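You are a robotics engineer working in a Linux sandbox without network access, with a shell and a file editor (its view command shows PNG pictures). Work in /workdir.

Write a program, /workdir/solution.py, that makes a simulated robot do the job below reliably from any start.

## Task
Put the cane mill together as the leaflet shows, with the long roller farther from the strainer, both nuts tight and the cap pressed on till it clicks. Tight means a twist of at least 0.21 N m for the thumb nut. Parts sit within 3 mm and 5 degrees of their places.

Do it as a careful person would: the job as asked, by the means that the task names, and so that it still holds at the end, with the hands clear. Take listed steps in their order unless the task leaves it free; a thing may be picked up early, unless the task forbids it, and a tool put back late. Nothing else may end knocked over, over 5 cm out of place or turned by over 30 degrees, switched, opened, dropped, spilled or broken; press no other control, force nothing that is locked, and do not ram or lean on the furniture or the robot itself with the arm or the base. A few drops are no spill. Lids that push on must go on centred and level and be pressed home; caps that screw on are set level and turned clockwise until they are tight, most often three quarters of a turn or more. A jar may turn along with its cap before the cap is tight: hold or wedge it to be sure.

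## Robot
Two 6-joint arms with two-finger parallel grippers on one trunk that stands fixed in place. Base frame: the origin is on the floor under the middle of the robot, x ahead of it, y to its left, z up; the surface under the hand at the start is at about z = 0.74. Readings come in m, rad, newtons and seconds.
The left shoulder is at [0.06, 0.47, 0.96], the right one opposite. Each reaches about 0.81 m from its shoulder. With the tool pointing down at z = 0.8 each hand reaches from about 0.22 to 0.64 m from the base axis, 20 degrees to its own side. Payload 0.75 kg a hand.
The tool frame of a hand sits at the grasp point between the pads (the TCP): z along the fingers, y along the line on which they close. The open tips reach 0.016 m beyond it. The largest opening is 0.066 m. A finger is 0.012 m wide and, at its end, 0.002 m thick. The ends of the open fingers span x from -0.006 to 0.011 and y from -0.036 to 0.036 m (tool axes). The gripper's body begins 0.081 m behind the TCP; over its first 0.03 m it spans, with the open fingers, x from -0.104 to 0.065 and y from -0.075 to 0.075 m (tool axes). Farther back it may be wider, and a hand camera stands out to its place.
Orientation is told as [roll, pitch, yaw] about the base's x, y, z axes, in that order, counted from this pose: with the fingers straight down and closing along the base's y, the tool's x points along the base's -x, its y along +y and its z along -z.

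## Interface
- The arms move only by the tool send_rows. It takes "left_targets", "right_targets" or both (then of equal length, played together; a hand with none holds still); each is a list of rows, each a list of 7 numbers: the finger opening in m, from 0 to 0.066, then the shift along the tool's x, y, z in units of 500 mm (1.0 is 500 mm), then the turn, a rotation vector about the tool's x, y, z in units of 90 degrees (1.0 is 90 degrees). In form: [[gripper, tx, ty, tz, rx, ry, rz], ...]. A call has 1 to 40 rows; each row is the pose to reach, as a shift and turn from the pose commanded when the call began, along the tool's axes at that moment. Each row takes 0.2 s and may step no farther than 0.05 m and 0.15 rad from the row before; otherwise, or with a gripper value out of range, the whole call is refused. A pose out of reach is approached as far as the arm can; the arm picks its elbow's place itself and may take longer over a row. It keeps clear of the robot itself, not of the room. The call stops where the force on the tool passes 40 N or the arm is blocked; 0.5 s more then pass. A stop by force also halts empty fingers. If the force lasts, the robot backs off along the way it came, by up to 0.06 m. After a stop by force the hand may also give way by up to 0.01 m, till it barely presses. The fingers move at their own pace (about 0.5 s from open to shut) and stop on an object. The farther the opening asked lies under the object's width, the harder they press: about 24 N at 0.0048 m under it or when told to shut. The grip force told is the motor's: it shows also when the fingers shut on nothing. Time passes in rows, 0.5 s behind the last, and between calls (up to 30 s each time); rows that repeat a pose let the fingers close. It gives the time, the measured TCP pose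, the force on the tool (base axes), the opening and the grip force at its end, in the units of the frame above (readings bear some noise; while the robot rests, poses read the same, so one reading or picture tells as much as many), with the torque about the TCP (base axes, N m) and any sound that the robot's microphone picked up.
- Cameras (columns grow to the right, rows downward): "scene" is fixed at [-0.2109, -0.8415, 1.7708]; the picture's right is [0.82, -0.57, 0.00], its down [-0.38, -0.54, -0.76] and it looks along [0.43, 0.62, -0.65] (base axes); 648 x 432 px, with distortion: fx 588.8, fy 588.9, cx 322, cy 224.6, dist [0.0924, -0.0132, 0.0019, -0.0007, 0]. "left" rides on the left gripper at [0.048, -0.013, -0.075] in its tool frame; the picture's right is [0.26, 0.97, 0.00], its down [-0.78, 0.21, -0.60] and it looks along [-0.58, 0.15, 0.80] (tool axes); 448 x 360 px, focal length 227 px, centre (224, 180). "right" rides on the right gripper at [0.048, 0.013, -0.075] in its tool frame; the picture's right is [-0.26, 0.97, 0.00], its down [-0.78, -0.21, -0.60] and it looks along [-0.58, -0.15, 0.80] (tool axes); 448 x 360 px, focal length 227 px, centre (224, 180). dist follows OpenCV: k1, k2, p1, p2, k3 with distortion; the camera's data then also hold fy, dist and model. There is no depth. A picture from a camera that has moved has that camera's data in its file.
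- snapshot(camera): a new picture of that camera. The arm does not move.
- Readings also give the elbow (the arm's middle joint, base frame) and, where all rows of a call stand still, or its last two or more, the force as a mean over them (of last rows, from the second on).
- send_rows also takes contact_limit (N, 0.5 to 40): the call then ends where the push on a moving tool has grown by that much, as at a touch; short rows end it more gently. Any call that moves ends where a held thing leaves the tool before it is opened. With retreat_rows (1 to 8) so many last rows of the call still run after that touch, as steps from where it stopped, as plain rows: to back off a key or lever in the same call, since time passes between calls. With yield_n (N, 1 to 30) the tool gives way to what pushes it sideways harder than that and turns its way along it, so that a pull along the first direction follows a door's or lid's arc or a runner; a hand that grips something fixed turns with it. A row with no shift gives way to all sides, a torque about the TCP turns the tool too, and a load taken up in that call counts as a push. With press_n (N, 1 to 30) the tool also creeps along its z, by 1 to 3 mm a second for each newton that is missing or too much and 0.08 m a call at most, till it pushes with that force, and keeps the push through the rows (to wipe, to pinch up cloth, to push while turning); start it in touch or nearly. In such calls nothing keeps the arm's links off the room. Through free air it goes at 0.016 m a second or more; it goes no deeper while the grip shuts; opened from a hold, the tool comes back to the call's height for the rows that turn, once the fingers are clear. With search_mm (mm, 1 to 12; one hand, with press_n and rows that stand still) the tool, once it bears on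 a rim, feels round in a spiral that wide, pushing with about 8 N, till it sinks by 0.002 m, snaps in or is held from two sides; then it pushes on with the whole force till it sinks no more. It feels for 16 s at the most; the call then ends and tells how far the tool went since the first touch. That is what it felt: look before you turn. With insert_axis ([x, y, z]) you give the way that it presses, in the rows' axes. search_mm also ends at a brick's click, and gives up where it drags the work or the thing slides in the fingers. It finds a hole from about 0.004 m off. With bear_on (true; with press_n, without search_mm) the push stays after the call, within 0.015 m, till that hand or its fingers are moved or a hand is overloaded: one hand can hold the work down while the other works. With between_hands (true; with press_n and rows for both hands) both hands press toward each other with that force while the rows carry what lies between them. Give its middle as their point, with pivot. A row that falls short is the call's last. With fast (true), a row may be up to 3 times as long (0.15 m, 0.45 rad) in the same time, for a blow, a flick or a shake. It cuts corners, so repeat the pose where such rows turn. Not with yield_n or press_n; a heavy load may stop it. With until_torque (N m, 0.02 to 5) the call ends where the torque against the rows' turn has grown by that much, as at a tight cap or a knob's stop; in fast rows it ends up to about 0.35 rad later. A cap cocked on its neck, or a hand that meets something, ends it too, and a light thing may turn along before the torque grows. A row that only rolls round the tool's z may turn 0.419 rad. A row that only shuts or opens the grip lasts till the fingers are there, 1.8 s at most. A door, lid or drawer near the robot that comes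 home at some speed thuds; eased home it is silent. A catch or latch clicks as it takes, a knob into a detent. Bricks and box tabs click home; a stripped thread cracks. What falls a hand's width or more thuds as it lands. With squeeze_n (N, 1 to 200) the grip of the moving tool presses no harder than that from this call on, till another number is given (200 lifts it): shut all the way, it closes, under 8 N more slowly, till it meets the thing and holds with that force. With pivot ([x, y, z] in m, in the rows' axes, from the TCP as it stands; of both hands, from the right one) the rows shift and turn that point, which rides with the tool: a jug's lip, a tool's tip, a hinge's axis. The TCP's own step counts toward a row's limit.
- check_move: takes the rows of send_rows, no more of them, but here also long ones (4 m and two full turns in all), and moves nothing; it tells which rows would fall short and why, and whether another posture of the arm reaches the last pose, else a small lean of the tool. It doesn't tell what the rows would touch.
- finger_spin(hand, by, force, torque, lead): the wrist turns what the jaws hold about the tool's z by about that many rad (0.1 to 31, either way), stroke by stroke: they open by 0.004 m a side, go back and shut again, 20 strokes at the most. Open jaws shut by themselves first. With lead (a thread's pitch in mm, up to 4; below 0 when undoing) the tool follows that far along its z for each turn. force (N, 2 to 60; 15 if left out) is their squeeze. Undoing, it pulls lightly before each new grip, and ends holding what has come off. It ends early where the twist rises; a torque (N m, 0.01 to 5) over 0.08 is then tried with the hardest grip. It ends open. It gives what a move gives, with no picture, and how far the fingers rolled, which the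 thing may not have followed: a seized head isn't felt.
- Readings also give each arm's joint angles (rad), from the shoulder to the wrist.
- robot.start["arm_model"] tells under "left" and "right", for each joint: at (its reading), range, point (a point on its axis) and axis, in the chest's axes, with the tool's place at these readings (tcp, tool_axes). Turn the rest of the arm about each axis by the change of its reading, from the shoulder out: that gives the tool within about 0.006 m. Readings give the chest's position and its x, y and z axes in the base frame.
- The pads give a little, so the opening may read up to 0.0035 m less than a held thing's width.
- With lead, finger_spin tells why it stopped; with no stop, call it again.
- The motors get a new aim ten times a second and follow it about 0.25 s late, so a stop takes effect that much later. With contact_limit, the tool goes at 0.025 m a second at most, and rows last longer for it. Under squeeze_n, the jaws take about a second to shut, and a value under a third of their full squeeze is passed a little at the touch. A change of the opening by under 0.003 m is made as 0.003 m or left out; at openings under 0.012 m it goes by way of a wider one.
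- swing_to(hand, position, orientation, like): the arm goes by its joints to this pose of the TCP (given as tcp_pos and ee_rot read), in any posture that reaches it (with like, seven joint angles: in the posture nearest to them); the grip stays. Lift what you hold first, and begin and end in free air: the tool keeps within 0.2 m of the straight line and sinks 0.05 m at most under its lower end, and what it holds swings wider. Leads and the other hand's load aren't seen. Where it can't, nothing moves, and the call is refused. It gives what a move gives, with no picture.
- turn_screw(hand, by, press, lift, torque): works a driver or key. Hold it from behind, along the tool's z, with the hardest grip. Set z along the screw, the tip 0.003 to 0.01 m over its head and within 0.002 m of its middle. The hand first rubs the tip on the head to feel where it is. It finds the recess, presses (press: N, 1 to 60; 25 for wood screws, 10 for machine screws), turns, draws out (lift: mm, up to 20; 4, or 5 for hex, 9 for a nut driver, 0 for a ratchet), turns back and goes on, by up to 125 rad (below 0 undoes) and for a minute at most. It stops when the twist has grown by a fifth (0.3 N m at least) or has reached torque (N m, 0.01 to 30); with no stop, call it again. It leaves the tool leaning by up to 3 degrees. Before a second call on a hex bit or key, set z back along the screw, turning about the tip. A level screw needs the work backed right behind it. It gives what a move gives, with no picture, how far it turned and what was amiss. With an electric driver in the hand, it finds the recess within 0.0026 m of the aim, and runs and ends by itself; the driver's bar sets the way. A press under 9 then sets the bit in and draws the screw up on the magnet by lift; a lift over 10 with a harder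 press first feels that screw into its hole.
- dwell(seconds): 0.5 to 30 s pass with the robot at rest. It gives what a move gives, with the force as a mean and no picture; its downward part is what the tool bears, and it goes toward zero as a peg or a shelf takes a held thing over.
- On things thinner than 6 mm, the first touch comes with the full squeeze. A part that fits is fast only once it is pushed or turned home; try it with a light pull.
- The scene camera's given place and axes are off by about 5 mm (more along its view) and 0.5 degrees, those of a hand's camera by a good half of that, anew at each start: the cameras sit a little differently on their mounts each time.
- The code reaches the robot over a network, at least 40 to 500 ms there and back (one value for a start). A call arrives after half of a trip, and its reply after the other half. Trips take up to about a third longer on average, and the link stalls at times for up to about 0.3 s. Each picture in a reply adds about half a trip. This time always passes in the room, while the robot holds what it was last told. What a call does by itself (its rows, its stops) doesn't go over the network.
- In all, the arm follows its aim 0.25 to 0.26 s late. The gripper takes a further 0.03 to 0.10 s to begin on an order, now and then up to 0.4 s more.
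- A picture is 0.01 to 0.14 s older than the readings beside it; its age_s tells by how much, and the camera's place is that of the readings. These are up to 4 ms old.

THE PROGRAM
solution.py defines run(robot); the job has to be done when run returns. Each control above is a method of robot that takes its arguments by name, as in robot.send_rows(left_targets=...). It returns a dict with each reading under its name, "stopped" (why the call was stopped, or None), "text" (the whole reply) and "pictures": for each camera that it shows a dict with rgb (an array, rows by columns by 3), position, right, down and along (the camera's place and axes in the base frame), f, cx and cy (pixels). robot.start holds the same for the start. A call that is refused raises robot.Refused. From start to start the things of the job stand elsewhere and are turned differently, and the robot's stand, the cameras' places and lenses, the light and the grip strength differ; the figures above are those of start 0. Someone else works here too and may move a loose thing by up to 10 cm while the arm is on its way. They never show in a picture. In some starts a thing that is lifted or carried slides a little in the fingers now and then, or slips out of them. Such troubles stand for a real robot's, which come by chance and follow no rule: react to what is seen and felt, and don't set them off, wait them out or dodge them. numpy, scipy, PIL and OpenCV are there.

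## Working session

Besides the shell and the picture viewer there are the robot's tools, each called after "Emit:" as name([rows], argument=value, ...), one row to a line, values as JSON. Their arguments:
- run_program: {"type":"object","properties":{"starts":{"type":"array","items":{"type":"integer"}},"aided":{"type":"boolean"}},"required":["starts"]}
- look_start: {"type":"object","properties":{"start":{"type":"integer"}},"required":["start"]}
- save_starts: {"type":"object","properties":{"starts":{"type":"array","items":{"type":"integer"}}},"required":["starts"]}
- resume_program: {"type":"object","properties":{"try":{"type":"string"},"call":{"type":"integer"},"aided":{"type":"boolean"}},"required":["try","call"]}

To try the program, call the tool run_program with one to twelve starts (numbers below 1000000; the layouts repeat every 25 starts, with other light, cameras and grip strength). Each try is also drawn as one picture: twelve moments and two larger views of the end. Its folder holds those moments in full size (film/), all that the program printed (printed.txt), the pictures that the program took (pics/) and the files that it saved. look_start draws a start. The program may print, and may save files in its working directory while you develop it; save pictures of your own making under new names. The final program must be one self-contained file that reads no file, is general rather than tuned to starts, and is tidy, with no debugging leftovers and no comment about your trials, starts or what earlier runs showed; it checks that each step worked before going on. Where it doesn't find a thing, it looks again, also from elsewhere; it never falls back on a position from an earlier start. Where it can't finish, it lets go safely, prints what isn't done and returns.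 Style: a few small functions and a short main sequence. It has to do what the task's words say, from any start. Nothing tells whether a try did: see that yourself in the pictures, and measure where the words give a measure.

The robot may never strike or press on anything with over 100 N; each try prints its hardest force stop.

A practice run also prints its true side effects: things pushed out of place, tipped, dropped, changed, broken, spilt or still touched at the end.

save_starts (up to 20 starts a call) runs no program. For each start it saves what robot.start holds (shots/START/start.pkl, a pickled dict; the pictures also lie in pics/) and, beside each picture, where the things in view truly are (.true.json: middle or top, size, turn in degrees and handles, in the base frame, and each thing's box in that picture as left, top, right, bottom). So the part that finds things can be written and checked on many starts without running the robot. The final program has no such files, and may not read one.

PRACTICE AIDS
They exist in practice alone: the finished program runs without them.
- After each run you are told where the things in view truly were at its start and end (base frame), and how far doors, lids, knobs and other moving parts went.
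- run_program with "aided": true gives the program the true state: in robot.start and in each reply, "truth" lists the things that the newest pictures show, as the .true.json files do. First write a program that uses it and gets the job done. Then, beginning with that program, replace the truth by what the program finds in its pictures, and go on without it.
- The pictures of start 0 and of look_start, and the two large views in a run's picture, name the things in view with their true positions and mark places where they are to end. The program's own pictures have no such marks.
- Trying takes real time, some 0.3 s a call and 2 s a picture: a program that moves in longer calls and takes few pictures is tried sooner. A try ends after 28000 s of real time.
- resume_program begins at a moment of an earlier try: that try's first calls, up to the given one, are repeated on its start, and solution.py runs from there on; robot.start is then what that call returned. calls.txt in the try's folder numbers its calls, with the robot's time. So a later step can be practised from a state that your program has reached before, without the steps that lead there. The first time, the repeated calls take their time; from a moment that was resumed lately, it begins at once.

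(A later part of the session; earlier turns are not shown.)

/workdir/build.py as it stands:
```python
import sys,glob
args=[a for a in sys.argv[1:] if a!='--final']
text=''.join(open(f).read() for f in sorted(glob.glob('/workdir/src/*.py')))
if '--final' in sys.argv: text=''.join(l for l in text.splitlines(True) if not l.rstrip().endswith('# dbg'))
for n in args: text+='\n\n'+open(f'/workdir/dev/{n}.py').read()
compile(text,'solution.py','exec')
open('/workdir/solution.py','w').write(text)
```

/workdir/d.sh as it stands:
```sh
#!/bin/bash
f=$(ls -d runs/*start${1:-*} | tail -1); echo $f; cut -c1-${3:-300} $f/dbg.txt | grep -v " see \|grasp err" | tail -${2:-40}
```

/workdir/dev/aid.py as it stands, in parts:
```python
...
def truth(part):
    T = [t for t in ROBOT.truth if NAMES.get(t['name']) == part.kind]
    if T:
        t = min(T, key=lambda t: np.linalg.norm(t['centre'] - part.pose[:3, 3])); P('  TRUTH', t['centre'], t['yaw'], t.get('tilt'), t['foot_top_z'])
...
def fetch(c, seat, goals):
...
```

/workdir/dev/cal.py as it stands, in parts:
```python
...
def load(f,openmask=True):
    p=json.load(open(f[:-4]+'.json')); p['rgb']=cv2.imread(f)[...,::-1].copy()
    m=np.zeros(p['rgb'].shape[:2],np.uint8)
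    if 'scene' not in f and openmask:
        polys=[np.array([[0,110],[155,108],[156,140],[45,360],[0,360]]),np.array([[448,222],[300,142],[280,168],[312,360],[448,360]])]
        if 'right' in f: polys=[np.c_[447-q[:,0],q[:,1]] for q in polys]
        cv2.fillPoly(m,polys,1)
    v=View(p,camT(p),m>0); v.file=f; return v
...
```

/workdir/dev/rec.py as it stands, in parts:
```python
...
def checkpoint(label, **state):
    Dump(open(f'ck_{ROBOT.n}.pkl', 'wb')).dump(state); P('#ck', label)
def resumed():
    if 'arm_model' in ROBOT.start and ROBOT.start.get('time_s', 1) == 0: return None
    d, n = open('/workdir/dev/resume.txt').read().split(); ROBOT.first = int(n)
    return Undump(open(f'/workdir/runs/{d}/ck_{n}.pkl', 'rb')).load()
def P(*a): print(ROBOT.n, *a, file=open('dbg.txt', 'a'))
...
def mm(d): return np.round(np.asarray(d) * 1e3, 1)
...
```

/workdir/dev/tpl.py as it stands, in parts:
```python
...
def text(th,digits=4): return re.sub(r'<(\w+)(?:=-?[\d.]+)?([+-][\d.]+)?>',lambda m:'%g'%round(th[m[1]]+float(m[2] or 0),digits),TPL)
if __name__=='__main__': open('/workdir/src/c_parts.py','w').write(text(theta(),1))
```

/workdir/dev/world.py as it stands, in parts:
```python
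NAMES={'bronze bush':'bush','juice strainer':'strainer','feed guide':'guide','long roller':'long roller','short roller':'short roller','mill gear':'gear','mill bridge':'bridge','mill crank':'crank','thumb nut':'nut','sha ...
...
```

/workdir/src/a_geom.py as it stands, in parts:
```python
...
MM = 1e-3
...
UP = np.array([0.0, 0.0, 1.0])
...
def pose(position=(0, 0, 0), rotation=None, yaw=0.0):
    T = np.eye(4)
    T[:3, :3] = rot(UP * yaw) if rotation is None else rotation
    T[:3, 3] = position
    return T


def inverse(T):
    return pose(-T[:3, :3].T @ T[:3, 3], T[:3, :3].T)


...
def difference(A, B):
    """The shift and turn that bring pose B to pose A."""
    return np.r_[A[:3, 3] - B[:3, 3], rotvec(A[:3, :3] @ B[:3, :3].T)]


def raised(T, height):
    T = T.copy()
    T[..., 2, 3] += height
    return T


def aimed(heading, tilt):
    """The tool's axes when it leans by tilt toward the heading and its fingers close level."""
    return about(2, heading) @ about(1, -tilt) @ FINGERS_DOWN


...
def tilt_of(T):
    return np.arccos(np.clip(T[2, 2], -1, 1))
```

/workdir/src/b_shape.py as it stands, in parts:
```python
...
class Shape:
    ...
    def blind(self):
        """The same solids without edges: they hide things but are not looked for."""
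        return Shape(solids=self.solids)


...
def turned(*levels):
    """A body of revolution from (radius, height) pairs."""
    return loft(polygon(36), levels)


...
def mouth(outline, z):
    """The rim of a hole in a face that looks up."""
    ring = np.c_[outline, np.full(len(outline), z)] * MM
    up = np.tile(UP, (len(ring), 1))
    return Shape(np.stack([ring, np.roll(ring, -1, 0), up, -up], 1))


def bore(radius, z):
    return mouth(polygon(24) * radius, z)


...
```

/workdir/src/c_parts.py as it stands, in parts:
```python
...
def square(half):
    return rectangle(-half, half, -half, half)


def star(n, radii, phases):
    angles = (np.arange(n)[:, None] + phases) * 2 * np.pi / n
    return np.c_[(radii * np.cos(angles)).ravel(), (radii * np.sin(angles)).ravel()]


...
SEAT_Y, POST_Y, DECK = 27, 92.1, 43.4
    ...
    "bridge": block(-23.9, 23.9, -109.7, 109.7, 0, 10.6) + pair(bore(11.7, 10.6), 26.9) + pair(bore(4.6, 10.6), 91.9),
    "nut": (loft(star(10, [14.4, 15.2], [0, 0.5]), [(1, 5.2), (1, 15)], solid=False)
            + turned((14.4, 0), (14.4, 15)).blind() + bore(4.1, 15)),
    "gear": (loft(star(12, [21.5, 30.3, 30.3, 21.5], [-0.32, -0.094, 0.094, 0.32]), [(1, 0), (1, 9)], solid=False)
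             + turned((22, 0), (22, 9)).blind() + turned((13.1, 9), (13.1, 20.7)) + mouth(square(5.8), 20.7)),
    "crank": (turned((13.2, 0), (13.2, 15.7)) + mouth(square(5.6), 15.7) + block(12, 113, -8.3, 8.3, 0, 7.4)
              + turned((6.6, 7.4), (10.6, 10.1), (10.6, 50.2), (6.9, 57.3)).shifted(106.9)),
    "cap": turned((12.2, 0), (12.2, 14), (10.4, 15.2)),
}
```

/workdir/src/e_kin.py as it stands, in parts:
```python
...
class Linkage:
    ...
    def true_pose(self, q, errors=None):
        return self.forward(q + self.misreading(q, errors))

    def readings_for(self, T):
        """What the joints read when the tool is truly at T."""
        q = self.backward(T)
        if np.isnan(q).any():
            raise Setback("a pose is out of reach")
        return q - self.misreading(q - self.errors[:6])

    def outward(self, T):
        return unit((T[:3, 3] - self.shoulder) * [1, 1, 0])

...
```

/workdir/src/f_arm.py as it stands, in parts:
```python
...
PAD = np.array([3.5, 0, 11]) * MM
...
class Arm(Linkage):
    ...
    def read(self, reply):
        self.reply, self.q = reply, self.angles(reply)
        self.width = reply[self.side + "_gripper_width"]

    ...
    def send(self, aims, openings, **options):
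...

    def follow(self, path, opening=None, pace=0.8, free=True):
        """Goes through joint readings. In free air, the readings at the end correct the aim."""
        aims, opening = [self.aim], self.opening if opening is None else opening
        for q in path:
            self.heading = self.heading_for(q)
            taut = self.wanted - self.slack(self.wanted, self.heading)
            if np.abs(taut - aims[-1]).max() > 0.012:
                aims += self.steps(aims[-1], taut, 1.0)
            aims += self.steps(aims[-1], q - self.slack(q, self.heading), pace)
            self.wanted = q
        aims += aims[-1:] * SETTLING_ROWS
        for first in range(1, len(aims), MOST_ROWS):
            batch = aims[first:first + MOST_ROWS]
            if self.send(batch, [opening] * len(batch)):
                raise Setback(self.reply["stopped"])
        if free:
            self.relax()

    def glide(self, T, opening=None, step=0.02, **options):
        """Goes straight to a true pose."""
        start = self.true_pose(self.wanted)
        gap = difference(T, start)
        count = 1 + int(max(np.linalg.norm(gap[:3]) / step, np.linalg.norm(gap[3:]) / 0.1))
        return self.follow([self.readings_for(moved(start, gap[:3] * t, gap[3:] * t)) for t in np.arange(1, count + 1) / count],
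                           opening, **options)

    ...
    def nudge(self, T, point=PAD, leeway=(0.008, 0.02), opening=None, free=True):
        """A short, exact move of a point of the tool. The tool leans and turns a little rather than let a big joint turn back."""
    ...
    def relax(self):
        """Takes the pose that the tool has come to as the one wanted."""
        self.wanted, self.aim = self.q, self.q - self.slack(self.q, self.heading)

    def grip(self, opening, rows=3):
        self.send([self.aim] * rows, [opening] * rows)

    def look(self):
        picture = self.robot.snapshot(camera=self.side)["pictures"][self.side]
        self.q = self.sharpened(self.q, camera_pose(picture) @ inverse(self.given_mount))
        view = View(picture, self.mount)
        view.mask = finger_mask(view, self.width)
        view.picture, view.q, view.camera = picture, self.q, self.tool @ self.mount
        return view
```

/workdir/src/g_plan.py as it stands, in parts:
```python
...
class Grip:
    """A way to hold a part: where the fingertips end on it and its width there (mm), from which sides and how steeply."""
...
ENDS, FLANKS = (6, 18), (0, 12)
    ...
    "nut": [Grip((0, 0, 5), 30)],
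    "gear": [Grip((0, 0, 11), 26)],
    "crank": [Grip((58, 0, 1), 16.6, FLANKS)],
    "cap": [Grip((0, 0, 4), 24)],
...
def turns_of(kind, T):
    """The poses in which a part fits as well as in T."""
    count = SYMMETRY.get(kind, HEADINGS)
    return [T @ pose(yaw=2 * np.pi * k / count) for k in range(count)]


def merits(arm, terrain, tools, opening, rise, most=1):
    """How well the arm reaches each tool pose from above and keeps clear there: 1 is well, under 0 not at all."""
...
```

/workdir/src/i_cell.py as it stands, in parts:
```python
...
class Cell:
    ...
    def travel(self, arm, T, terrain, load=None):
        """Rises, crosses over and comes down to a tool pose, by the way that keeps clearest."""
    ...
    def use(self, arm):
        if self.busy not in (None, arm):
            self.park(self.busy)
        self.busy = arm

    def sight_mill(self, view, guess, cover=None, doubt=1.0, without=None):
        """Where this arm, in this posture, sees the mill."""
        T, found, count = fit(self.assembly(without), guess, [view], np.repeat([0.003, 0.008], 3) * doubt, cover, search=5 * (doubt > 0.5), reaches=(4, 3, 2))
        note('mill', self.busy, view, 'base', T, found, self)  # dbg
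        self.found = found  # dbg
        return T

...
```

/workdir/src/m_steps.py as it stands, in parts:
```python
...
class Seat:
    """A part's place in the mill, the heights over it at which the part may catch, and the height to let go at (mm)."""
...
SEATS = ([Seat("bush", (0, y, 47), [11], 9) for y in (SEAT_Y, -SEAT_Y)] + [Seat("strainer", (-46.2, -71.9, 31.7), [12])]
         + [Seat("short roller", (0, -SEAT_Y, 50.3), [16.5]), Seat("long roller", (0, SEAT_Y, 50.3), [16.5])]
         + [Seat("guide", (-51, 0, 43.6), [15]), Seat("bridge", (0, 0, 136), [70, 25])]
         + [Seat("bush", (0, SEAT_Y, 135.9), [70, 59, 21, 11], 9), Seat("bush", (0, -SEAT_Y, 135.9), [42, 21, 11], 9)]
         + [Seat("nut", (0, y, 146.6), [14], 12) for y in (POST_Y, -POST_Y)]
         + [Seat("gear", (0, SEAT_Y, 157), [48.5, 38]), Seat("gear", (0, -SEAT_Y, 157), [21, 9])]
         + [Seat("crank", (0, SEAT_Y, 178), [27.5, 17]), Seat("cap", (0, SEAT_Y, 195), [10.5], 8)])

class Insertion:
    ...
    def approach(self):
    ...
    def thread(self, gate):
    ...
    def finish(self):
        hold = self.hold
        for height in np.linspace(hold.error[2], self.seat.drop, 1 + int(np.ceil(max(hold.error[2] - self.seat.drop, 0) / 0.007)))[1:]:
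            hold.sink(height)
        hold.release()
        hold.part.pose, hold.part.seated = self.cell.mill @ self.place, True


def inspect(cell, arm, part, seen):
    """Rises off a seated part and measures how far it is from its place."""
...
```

```bash
cd /workdir
python - <<'EOF'
import re
p='src/c_parts.py'; s=open(p).read()
s=s.replace('''[(1, 5.2), (1, 15)], solid=False)
            + turned((14.4, 0), (14.4, 15)).blind() + bore(4.1, 15))''','''[(1, 5.8), (1, 16)], solid=False)
            + turned((7, 0), (7, 5.8), (14.4, 5.8), (14.4, 16)).blind() + bore(4.2, 16))''').replace('star(10, [14.4, 15.2]','star(10, [14.5, 15.4]')
s=s.replace('[(1, 0), (1, 9)], solid=False)','[(1, 0), (1, 9.8)], solid=False)').replace('turned((22, 0), (22, 9)).blind() + turned((13.1, 9), (13.1, 20.7)) + mouth(square(5.8), 20.7)','turned((22, 0), (22, 9.8)).blind() + turned((13, 9.8), (13, 21.8)) + mouth(square(5.7), 21.8)')
s=s.replace('turned((12.2, 0), (12.2, 14), (10.4, 15.2))','turned((12.2, 0), (12.2, 15.2), (10.4, 16.5))')
open(p,'w').write(s)
p='src/f_arm.py'; s=open(p).read()
s=s.replace('def follow(self, path, opening=None, pace=0.8, free=True):','def follow(self, path, opening=None, pace=0.8, free=True, **options):').replace('if self.send(batch, [opening] * len(batch)):','if self.send(batch, [opening] * len(batch), **options):')
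open(p,'w').write(s)
p='src/m_steps.py'; s=open(p).read()
s=s.replace('146.6), [14], 12)','146.6), [14], 10)').replace('157), [48.5, 38]), Seat("gear", (0, -SEAT_Y, 157), [21, 9])','155), [50.5, 40]), Seat("gear", (0, -SEAT_Y, 155), [22.6, 10])').replace('178), [27.5, 17])','177), [28.5, 18])').replace('195), [10.5], 8)','194), [11.5], 8)')
open(p,'w').write(s)
p='src/g_plan.py'; s=open(p).read()
s=s.replace('"crank": [Grip((58, 0, 1), 16.6, FLANKS)]','"crank": [Grip((0, 0, 3), 26.4, (0, 1, 11, 12, 13, 23))]').replace('Grip((0, 0, 11), 26)','Grip((0, 0, 12), 26)')
open(p,'w').write(s)
EOF
cat > src/n_nuts.py <<'EOF'


# ---------------------------------------------------------------- turning the nuts down

PITCH, THREAD, NUT_OPENING = 1.25 * MM, 7.4 * MM, 0.042
STROKE_STEP, TIGHT_LAG = 0.1, 0.04
STROKE_TILTS = (0, 15, 22, 30, 38, 45)  # dbg


def longest_run(flags):
    bounds = np.flatnonzero(np.diff(np.r_[0, flags, 0])).reshape(-1, 2)
    return slice(*max(bounds, key=np.diff, default=(0, 0)))


def plan_stroke(cell, nut):
    """The arm that can make the longest clockwise stroke round a nut, and its tool poses in the nut's frame."""
    terrain, choices = cell.terrain(nut), []
    for arm, tilt in itertools.product(cell.arms, np.radians(STROKE_TILTS)):
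        x, y, _ = arm.outward(nut.pose) @ nut.pose[:3, :3]
        pad, height = PAD * [tilt > 0, 1, 1], 0.0055 + 0.005 * (np.cos(tilt) + np.sin(tilt))
        tools = np.array([pose(height * UP - axes @ pad, axes) for axes in aimed(np.arctan2(y, x) - np.arange(-2.8, 2.8, STROKE_STEP), tilt)])
        stroke = tools[longest_run(merits(arm, terrain, raised(nut.pose, 0.003) @ tools, NUT_OPENING, 0.01) > 0.15)]
        choices.append((len(stroke) - 6 * tilt, arm, stroke))
    return max(choices, key=lambda choice: choice[0])[1:]


class Tightening:
    """Turns a nut down its post stroke by stroke. A tight nut makes the soft wrist lag behind its aim."""

    def __init__(self, cell, nut):
        self.arm, self.stroke = plan_stroke(cell, nut)
        self.height, self.at = THREAD, len(self.stroke) // 2
        P(' stroke', self.arm.side, len(self.stroke), 'tilt %.0f' % np.degrees(np.pi - tilt_of(self.stroke[0])))  # dbg
        cell.use(self.arm)
        cell.travel(self.arm, raised(nut.pose, self.height + 0.025) @ self.stroke[self.at], cell.terrain())
        self.seen = cell.sight_mill(self.arm.look(), cell.mill)
        self.place = self.seen @ inverse(cell.mill) @ nut.pose
        self.arm.glide(self.tool_at(self.at), NUT_OPENING)

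    def tool_at(self, index):
        return raised(self.place, self.height) @ self.stroke[index]

    def swing(self, end, **options):
        way = 1 if end > self.at else -1
        path, self.at = [self.arm.readings_for(self.tool_at(index)) for index in range(self.at, end + way, way)[1:]], end
        self.arm.follow(path, pace=0.95, **options)

    def grasp(self, index):
        self.arm.grip(NUT_OPENING, 1)
        self.arm.relax()
        self.swing(index)
        for _ in range(3):
            gap = difference(self.arm.tool @ pose(PAD), self.tool_at(index) @ pose(PAD))
            P('  off', mm(gap))  # dbg
            if np.linalg.norm(gap[:3]) < 0.0022:
                break
            self.arm.nudge(self.tool_at(index), leeway=(0.008, 0.05))
        self.arm.grip(0, 1)

    def wind(self):
        """Makes one stroke. Tells whether the twist rose."""
        self.grasp(0)
        try:
            self.swing(len(self.stroke) - 1, free=False, until_torque=0.25)
            risen = False
        except Setback:
            risen = True
            self.at = int(np.argmin([np.linalg.norm(difference(self.arm.tool, self.tool_at(i))[3:]) for i in range(len(self.stroke))]))
        self.height = max(self.height - self.at * STROKE_STEP * PITCH / (2 * np.pi), 0)
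        P(' wound', self.at, mm(self.height), 'w', mm(self.arm.width), mm(difference(self.arm.tool, self.tool_at(self.at))), self.arm.reply[self.arm.side + '_wrist_torque'])  # dbg
        return risen

    def is_tight(self):
        """Twists step by step, for a little more than one lobe of the nut."""
        self.grasp(max(len(self.stroke) // 2 - 4, 0))
        for _ in range(min(8, len(self.stroke) - 1 - self.at)):
            self.swing(self.at + 1, free=False)
            lag = difference(self.arm.tool, self.arm.true_pose(self.arm.wanted))[5]
            P('  lag', mm(lag), mm(self.arm.q - self.arm.wanted), self.arm.reply[self.arm.side + '_wrist_torque'])  # dbg
            if lag > TIGHT_LAG:
                return True
        return False

    def run(self):
        tight = any(self.wind() and self.is_tight() for _ in range(6 + 550 // len(self.stroke)))
        self.arm.grip(NUT_OPENING, 1)
        self.arm.relax()
        return tight
EOF
cat > dev/x18.py <<'EOF'
def true_yaw(k):
    t = [t for t in ROBOT.truth if NAMES.get(t['name']) == k]; return np.radians(t[0]['yaw']) if t else None
def experiment(robot):
    global STROKE_TILTS
    st = resumed(); c = st['c']; job = st['job']; arm, part = job.hold.arm, job.hold.part
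    part.pose = c.mill @ job.place; arm.relax(); inspect(c, arm, part, job.seen)
    seat = SEATS[10]; k = seat.kind
    job = fetch(c, seat, turns_of(k, c.mill @ seat.place)); job.approach(); arm, part = job.hold.arm, job.hold.part
    for gate in seat.gates: job.thread(gate); truth(part)
    job.finish(); inspect(c, arm, part, job.seen); checkpoint('nut on', c=c, part=part)
    STROKE_TILTS = (38,)
    t = Tightening(c, part); t.stroke = t.stroke[max(t.at - 11, 0):t.at + 11]; t.at = min(t.at, 11)
    w = t.wind
    def wind(): r = w(); truth(part); return r
    t.wind = wind
    P('tight', t.run()); inspect(c, t.arm, part, t.seen); checkpoint('step', c=c, i=11)
EOF
python build.py rec world aid x18; echo "031_start6 562" > dev/resume.txt
```

```text
(no output)
```

Emit:
resume_program(try="031_start6", call=562, aided=true)

```text
start 6: the program ran to its end; ended at 2123 s after 199 calls; force stops 0; side effects: cm strainer on the floor; picture: runs/033_start6/film.png
truly, at the start (base frame, m): bronze bush middle [0.288, 0.362, 0.75], turned -58.0 degrees; bronze bush middle [0.305, 0.135, 0.75], turned -12.0 degrees; bronze bush middle [0.315, -0.167, 0.75], turned -12.0 degrees; bronze bush middle [0.363, -0.34, 0.75], turned -178.0 degrees; juice strainer middle [0.375, -0.161, 0.76], turned 98.0 degrees; feed guide middle [0.286, 0.017, 0.78], turned -120.0 degrees; long roller middle [0.307, 0.265, 0.818], turned 86.0 degrees; mill gear middle [0.491, -0.328, 0.751], turned -159.0 degrees; short roller middle [0.379, 0.266, 0.804], turned -88.0 degrees; mill gear middle [0.53, -0.193, 0.751], turned 51.0 degrees; mill bridge middle [0.447, 0.247, 0.745], turned -93.0 degrees; mill crank middle [0.617, -0.01, 0.769], turned -106.0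 degrees; thumb nut middle [0.646, 0.227, 0.748], turned -1.0 degrees; thumb nut middle [0.386, -0.277, 0.748], turned -133.0 degrees; shaft cap middle [0.263, -0.149, 0.748], turned 111.0 degrees; cane mill base middle [0.452, 0.0, 0.82], turned -90.0 degrees
truly, at the end (base frame, m): bronze bush middle [0.471, 0.025, 0.886], turned 40.0 degrees; bronze bush middle [0.469, -0.028, 0.888], turned 50.0 degrees; juice strainer middle [-1.337, -1.901, 0.02], turned -140.0 degrees; feed guide middle [0.421, 0.001, 0.824], turned -93.0 degrees; long roller middle [0.471, 0.025, 0.868], turned -46.0 degrees; mill gear middle [0.491, -0.328, 0.751], turned -159.0 degrees; short roller middle [0.469, -0.029, 0.855], turned -46.0 degrees; mill gear middle [0.53, -0.193, 0.751], turned 51.0 degrees; mill bridge middle [0.47, -0.002, 0.881], turned 87.0 degrees; mill crank middle [0.617, -0.01, 0.769], turned -106.0 degrees; thumb nut middle [0.474, 0.09, 0.895], turned -113.0 degrees; thumb nut middle [0.466, -0.094, 0.895], turned -22.0 degrees; cane mill base middle [0.452, -0.001, 0.82], turned -93.0 degrees; leaflet middle [0.791, -0.148, 0.873], turned -97.0 degrees; roller holder middle [0.53, 0.275, 0.752], turned -90.0 degrees
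calls 761 real s 1465 cpu 5
```

```bash
cd /workdir; ./d.sh 6 130 200
```

```text
runs/033_start6
596  travel risk 1.1 1 8
602   off [-1.5 -0.  -0.2  0.3 -1.9 -5.9]
604  wound 21 7.0 w 29.5 [ 1.  -0.2 -1.   4.   1.3 11.4] [-0.07, 0.03, 0.13]
604   TRUTH [0.47, -0.092, 0.902] -98.0 0 [0.894, 0.91]
606   off [ 1.9 -0.5  1.5 -0.  -6.3  2.6]
607   off [ 0.8 -1.5  0.  -1.6  0.2 11.9]
609  wound 21 6.6 w 27.8 [ 0.4  0.1 -1.   3.9  7.1 -2.6] [0.09, -0.07, 0.17]
609   TRUTH [0.47, -0.092, 0.902] 141.0 0 [0.894, 0.91]
611   off [ 0.8 -1.3  0.5 -0.2 -6.9 -1.7]
613  wound 21 6.1 w 29.0 [-0.1  0.2 -0.8  2.3 11.6  2.1] [0.06, -0.07, 0.13]
613   TRUTH [0.47, -0.092, 0.901] 16.0 0 [0.893, 0.909]
615   off [ 0.1 -1.   0.3 -5.7 -5.1  4. ]
617  wound 21 5.7 w 29.8 [ 0.1  0.1 -0.6 -0.8  4.9  8.2] [0.02, -0.08, 0.16]
617   TRUTH [0.47, -0.092, 0.901] -108.0 0 [0.893, 0.909]
619   off [ 1.  -0.1  0.8 -3.6 -5.8 -2.2]
621  wound 21 5.3 w 27.9 [ 0.3  0.  -0.3  5.7  0.9  6.1] [0.19, -0.09, 0.18]
621   TRUTH [0.47, -0.092, 0.9] 141.0 0 [0.892, 0.908]
623   off [-0.1  0.5  1.6 -9.3  1.1  4.5]
625  wound 21 4.9 w 28.5 [ 0.7 -0.   0.7  4.5 -2.8  4.1] [0.04, -0.03, 0.15]
625   TRUTH [0.47, -0.092, 0.9] 14.0 0 [0.892, 0.908]
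627   off [  0.1  -2.   -0.3 -10.3   0.5   3.8]
629  wound 21 4.5 w 29.7 [-0.8  0.5 -1.4 -2.1 10.6  1.5] [-0.13, -0.01, 0.12]
629   TRUTH [0.47, -0.092, 0.9] -111.0 0 [0.891, 0.908]
631   off [  1.3   0.8   1.8   5.5 -13.   -2.6]
632   off [ 0.3 -0.4  0.6 -5.8  2.4 -4.3]
634  wound 21 4.1 w 27.8 [-1.5  0.6 -0.5  7.8  3.4  7.1] [0.18, -0.03, 0.17]
634   TRUTH [0.47, -0.092, 0.899] 140.0 0 [0.891, 0.907]
636   off [ 1.2 -0.2  0.7 -6.5 -2.5  0.9]
638  wound 21 3.6 w 29.0 [ 0.5 -0.  -0.3  0.7  2.3  6.6] [-0.15, 0.04, 0.17]
638   TRUTH [0.47, -0.092, 0.899] 17.0 0 [0.891, 0.907]
640   off [ 0.4 -0.5  0.4 -1.8 -4.9  1.8]
642  wound 21 3.2 w 29.8 [ 0.7 -0.1 -0.5 -1.   2.8  2.4] [-0.13, 0.04, 0.09]
642   TRUTH [0.47, -0.092, 0.898] -105.0 0 [0.89, 0.906]
644   off [-0.1 -0.4  2.  -1.5 -2.6 -4. ]
646  wound 21 2.8 w 27.8 [ 2.6 -0.6  1.2  1.2 -2.   4.9] [-0.11, 0.02, 0.11]
646   TRUTH [0.47, -0.092, 0.898] 141.0 0 [0.89, 0.906]
648   off [-1.3  0.4 -1.2 -4.6 -2.3  5.9]
650  wound 21 2.4 w 27.8 [ 0.3  0.  -1.8  1.7 12.5  0.7] [0.1, -0.06, 0.13]
650   TRUTH [0.47, -0.092, 0.897] 10.0 0 [0.889, 0.905]
652   off [ 1.2 -2.   2.  -3.9 -4.1  3.2]
653   off [ 1.  -0.5 -0.   5.  -2.3 10.7]
655  wound 21 2.0 w 29.5 [ 0.7  0.1 -0.9 -2.3  5.   8.3] [-0.05, -0.02, 0.17]
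655   TRUTH [0.47, -0.092, 0.897] -113.0 0 [0.889, 0.905]
657   off [ 1.2 -0.4  0.9 -2.7 -9.5  1.6]
659  wound 21 1.6 w 29.5 [ 1.3 -0.2  0.2  7.   8.1 -7.6] [0.17, -0.03, 0.07]
659   TRUTH [0.47, -0.092, 0.897] 126.0 0 [0.889, 0.905]
661   off [-0.3 -0.8  0.5 -8.3  0.7  8.4]
663  wound 21 1.1 w 27.8 [ 0.7 -0.3 -0.2  0.2 -1.2 12.8] [-0.17, -0.12, 0.22]
663   TRUTH [0.47, -0.092, 0.896] 7.0 0 [0.888, 0.904]
665   off [ 1.3  0.9  1.1 -0.9 -8.7 -0.5]
667  wound 21 0.7 w 29.3 [ 1.9 -0.3  0.2  1.8  2.8  6.9] [-0.08, 0.08, 0.15]
667   TRUTH [0.47, -0.092, 0.896] -115.0 0 [0.888, 0.904]
669   off [ 0.3  0.1  0.5 -2.6  1.7  2.4]
671  wound 21 0.3 w 29.8 [ 0.8 -0.2 -0.2 -1.6  2.6  6.2] [0.06, -0.07, 0.16]
671   TRUTH [0.47, -0.092, 0.895] 124.0 0 [0.887, 0.903]
673   off [-0.4  0.8  1.4 -0.  -8.6  1.1]
675  wound 21 0.0 w 27.8 [ 1.8 -0.5  0.7 -6.7  5.7 17.8] [0.11, -0.08, 0.43]
675   TRUTH [0.47, -0.092, 0.895] 9.0 0 [0.887, 0.903]
677   off [ 0.5 -0.2 -0.8 -0.1 -4.5  0.8]
679  wound 21 0.0 w 27.6 [-7.8  2.7 -0.9 -2.3 13.1 15.6] [0.1, -0.01, 0.25]
679   TRUTH [0.47, -0.092, 0.895] -5.0 0 [0.887, 0.903]
681   off [ 2.9 -1.7  1.3 -1.9 -8.   3.7]
682   off [ 1.4 -1.   0.3  4.1  0.8  9.8]
684  wound 21 0.0 w 29.3 [-0.9  0.4  0.  -1.7  6.6 14. ] [0.03, -0.01, 0.33]
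684   TRUTH [0.47, -0.092, 0.895] -6.0 0 [0.887, 0.903]
686   off [-0.  -1.7 -0.7 -4.2 -4.7 -0.6]
688  wound 21 0.0 w 29.5 [ 0.5  0.2  0.  -3.6  1.2  5.9] [0.12, -0.05, 0.27]
688   TRUTH [0.47, -0.092, 0.895] -7.0 0 [0.887, 0.903]
690   off [-0.2 -0.9  0.4 -6.6 -2.9  3.7]
692  wound 21 0.0 w 29.5 [ 0.8 -0.1 -0.5 -0.7  4.3 11.1] [0.06, -0.03, 0.28]
692   TRUTH [0.47, -0.092, 0.895] -8.0 0 [0.887, 0.903]
694   off [ 0.1  0.2 -0.9 -0.4 -8.3 -6.5]
696  wound 21 0.0 w 28.2 [-6.8  2.4 -1.   2.8 18.2 10.2] [0.0, 0.08, 0.14]
696   TRUTH [0.47, -0.092, 0.895] -9.0 0 [0.887, 0.903]
698   off [  2.6  -1.8   1.3  -6.2 -12.6  -5.5]
699   off [1.  0.1 0.9 1.9 0.8 5. ]
701  wound 21 0.0 w 28.5 [-6.7  2.3  0.2  6.7 11.   4.9] [0.03, 0.04, 0.08]
701   TRUTH [0.47, -0.092, 0.895] -11.0 0 [0.887, 0.903]
703   off [ 2.1 -3.   0.7 -8.5 -6.4  5.2]
704   off [ 1.1 -1.  -0.6  6.5  3.6 13.5]
706  wound 21 0.0 w 29.8 [-0.1  0.2 -1.3 -5.3  7.6 11.9] [0.04, 0.01, 0.36]
706   TRUTH [0.47, -0.092, 0.895] -12.0 0 [0.887, 0.903]
708   off [ 0.4 -2.6  0.3 -7.  -5.1  5.5]
709   off [0.8 0.6 1.3 8.5 2.7 0.7]
711  wound 21 0.0 w 28.5 [ 7.1 -4.1  1.4  0.3 -9.2 -8.5] [0.1, -0.13, 0.2]
711   TRUTH [0.468, -0.094, 0.895] -13.0 0 [0.887, 0.903]
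713   off [ -1.6  -1.8   0.2 -10.9   1.9   6. ]
714   off [ 0.7  0.3  0.4 -2.8 -1.7  1.8]
716 STOPPED stopped in row 25 (right hand): the held thing left the tool; the commanded pose is now the measured one
716  wound 16 0.0 w 0.0 [  6.1  -0.5   9.1   7.8 -13.3  13.9] [-0.15, 0.08, -0.06]
716   TRUTH [0.466, -0.093, 0.895] -15.0 0 [0.887, 0.903]
718   off [-1.6 -1.9 -1.9 -5.9  2.1  3.3]
719   off [ 0.3 -0.  -0.9  5.1  0.1 -0.4]
721   lag -4.7 [ 2.9  2.   1.8  2.9 -8.   3.8] [-0.01, 0.09, -0.06]
722   lag 4.1 [  3.3  -1.2   6.4  -2.1 -10.9  -3.8] [-0.05, 0.32, 0.23]
723   lag 21.3 [  2.4   0.6   4.1  -0.4  -8.6 -25.4] [-0.28, 0.08, 0.36]
724   lag 15.8 [  3.2   1.4   3.2 -11.8 -12.4  -8.3] [0.11, 0.05, 0.49]
725   lag 13.6 [  1.1   5.9  -5.3  -5.8  -5.8 -10.8] [0.3, -0.06, 0.49]
726   lag 18.6 [ -0.9   7.5  -5.6  -8.2 -11.4 -14.9] [0.38, -0.02, 0.65]
727   lag 1.5 [ -1.5   8.3  -4.1 -30.6 -16.1  24.1] [0.39, -0.1, 0.37]
728   lag 4.3 [ -7.3   9.9  -7.5 -17.4 -18.5   7.8] [0.38, -0.19, 0.38]
730   off [-2.3 -2.8  1.4 -4.6 -3.2  0.6]
731   off [  1.    0.5  -0.4   5.7   3.3 -16.9]
733  wound 21 0.0 w 27.9 [ 6.3 -3.7 -0.4 -1.  -0.9  4.6] [0.18, -0.16, 0.39]
733   TRUTH [0.466, -0.093, 0.895] -17.0 0 [0.887, 0.903]
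735   off [ 0.4  0.1  0.8 -0.2 -3.7  1.8]
737  wound 21 0.0 w 28.3 [  5.5  -3.    0.2 -10.1   1.5  10.8] [0.03, -0.08, 0.39]
737   TRUTH [0.466, -0.093, 0.895] -19.0 0 [0.887, 0.903]
739   off [-0.  -1.1  0.5 -9.7  0.9  1. ]
741 STOPPED stopped in row 30 (right hand): the held thing left the tool; the commanded pose is now the measured one
741  wound 21 0.0 w 0.0 [  5.9  -3.1   8.8   9.2 -20.2   9.4] [-0.09, 0.12, -0.12]
741   TRUTH [0.465, -0.094, 0.895] -20.0 0 [0.887, 0.903]
743   off [ -0.2  -2.6  -2.8 -13.   -2.4  -5.1]
744   off [ 0.5 -1.4 -1.1 -2.7 -2.6 -1.3]
746   lag 19.3 [ -3.8   5.   -4.1  25.1  15.2 -36.4] [-0.09, -0.02, 0.13]
747   lag 6.0 [ -1.5   5.   -4.9  21.    8.5 -19.1] [-0.13, 0.01, -0.03]
748   lag 10.6 [ -0.5   6.   -8.2  13.4  10.7 -20.3] [-0.05, 0.18, 0.29]
749   lag 16.9 [  0.6   4.4  -5.7   9.4   7.5 -26.7] [-0.22, 0.03, 0.25]
750   lag 13.5 [  0.7   5.7  -6.2   4.    2.6 -19.5] [0.19, -0.04, 0.37]
751   lag 19.2 [ -3.    8.8 -12.4  22.2   3.4 -43.1] [0.19, -0.09, 0.47]
752   lag 3.3 [ -6.2  11.9 -19.   25.8   4.2 -29.8] [0.15, -0.09, 0.18]
753   lag 2.5 [ -9.6  10.7 -12.5  10.1 -10.1 -15. ] [0.36, -0.07, 0.26]
755   off [-1.3  0.4  2.   4.7 -3.2  0.8]
756   off [ 0.8 -0.2  0.6 -2.1 -1.6 -9.1]
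758  wound 21 0.0 w 27.6 [ 6.4 -4.1 -0.4 -3.8 -6.3 -1.3] [0.01, -0.12, 0.19]
758   TRUTH [0.466, -0.094, 0.895] -22.0 0 [0.887, 0.903]
759 tight False
761  placed [   0.4    0.1   -0.8   -6.5   -3.5 -113.8] f 0.53 0.79
761   TRUTH [0.466, -0.094, 0.895] -22.0 0 [0.887, 0.903]
761 #ck step
```

```bash
cd /workdir; head -30 runs/033_start6/dbg.txt | cut -c1-200; python - <<'EOF'
import pickle
L=pickle.load(open('runs/033_start6/log.pkl','rb')); last={}
for i,(n,k,r) in enumerate(L):
    for t in r.get('truth',[]):
        if t['name'] in('juice strainer','cane mill base'):
            key=(t['centre'],t['yaw'],t.get('tilt'))
            if last.get(t['name'])!=key: print(562+i,n,t['name'],key); last[t['name']]=key
    if 'sound' in r.get('text','') or 'heard' in r.get('text',''): print(562+i,[l for l in r['text'].split('\n') if 'sound' in l or 'heard' in l])
print([562+i for i,(n,k,r) in enumerate(L) if any(t['name']=='juice strainer' for t in r.get('truth',[]))][-3:])
EOF
```

```text
564  placed [ -0.2  -0.5  -1.1  33.4  56.5 169.1] f 0.60 0.68
564   TRUTH [0.47, 0.092, 0.895] -112.0 0 [0.887, 0.903]
564 ===== 10 nut right [ 1.  1. 10.] w 0.03
564  travel risk 1.6 1 3
566  travel risk 2.4 1 1
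570  see [-1.3  0.8  0.  -0.8 -0.2 -2.6] f 0.80
572  see [ 0.4 -0.  -0.   0.6 -0.8  0.9] f 0.72
575  grasp err [-1.  -0.  -1.2 -5.8  5.8  5.2]
578  hand [ 2.4 -1.2 -0.4 -2.5 36.3 12.2] f 0.59 w 27.8
578  goal merit 1.49
578  travel risk 3.3 3 3
582  hand [  0.9   0.3   1.2   2.7 -22.1  19.6] f 0.62 w 27.6
582  mill [ 0.3  2.8 -0.4] f 0.58 ERR [ -5.8  -4.3  31.   -0.4  -8.  -22.7]
584  mill [ 0.5  2.6 -1.9] f 0.54 ERR [ -1.3   0.3  21.5  16.7 -26.1 -49.7]
591  centre [[-0.5, 0.7, 18.6], [0.3, 0.7, 17.6], [0.3, 0.6, 17.6], [-0.8, -0.8, 16.4], [-0.6, -0.9, 16.1], [-0.6, -0.9, 16.0], [-0.5, -0.9, 15.9]] [  7.4 -18.9 -46.5]
593  sink 11.0 [[1.1, 0.4, 14.3], [1.8, 0.7, 8.9]] [  5.8 -21.6 -39. ]
593   TRUTH [0.47, -0.092, 0.902] 23.0 0 [0.894, 0.91]
596  placed [   0.2   -0.4    7.6  -12.5    1.2 -101.9] f 0.57 0.81
596   TRUTH [0.47, -0.092, 0.902] 23.0 0 [0.894, 0.91]
596 #ck nut on
596  stroke right 35 tilt 38
596  travel risk 1.1 1 8
602   off [-1.5 -0.  -0.2  0.3 -1.9 -5.9]
604  wound 21 7.0 w 29.5 [ 1.  -0.2 -1.   4.   1.3 11.4] [-0.07, 0.03, 0.13]
604   TRUTH [0.47, -0.092, 0.902] -98.0 0 [0.894, 0.91]
606   off [ 1.9 -0.5  1.5 -0.  -6.3  2.6]
607   off [ 0.8 -1.5  0.  -1.6  0.2 11.9]
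609  wound 21 6.6 w 27.8 [ 0.4  0.1 -1.   3.9  7.1 -2.6] [0.09, -0.07, 0.17]
609   TRUTH [0.47, -0.092, 0.902] 141.0 0 [0.894, 0.91]
611   off [ 0.8 -1.3  0.5 -0.2 -6.9 -1.7]
562 start cane mill base ([0.452, 0.0, 0.82], -90.0, 0)
564 snapshot juice strainer ([0.424, -0.071, 0.792], 30.0, 0)
711 send_rows juice strainer ([0.423, -0.072, 0.792], 29.0, 0)
711 send_rows cane mill base ([0.452, -0.001, 0.82], -91.0, 0)
716 send_rows juice strainer ([-1.66, -0.903, 0.222], -30.0, 50)
716 send_rows cane mill base ([0.452, 0.0, 0.82], -92.0, 0)
716 ['heard: thud, thud, thud, thud']
717 send_rows juice strainer ([-1.437, -1.746, 0.033], 52.0, 44)
717 ['heard: thud, thud, thud, thud']
718 send_rows juice strainer ([-1.337, -1.901, 0.02], -140.0, 0)
733 send_rows cane mill base ([0.452, -0.001, 0.82], -92.0, 0)
741 send_rows cane mill base ([0.451, -0.001, 0.82], -93.0, 0)
757 send_rows cane mill base ([0.452, -0.001, 0.82], -93.0, 0)
[759, 760, 761]
```

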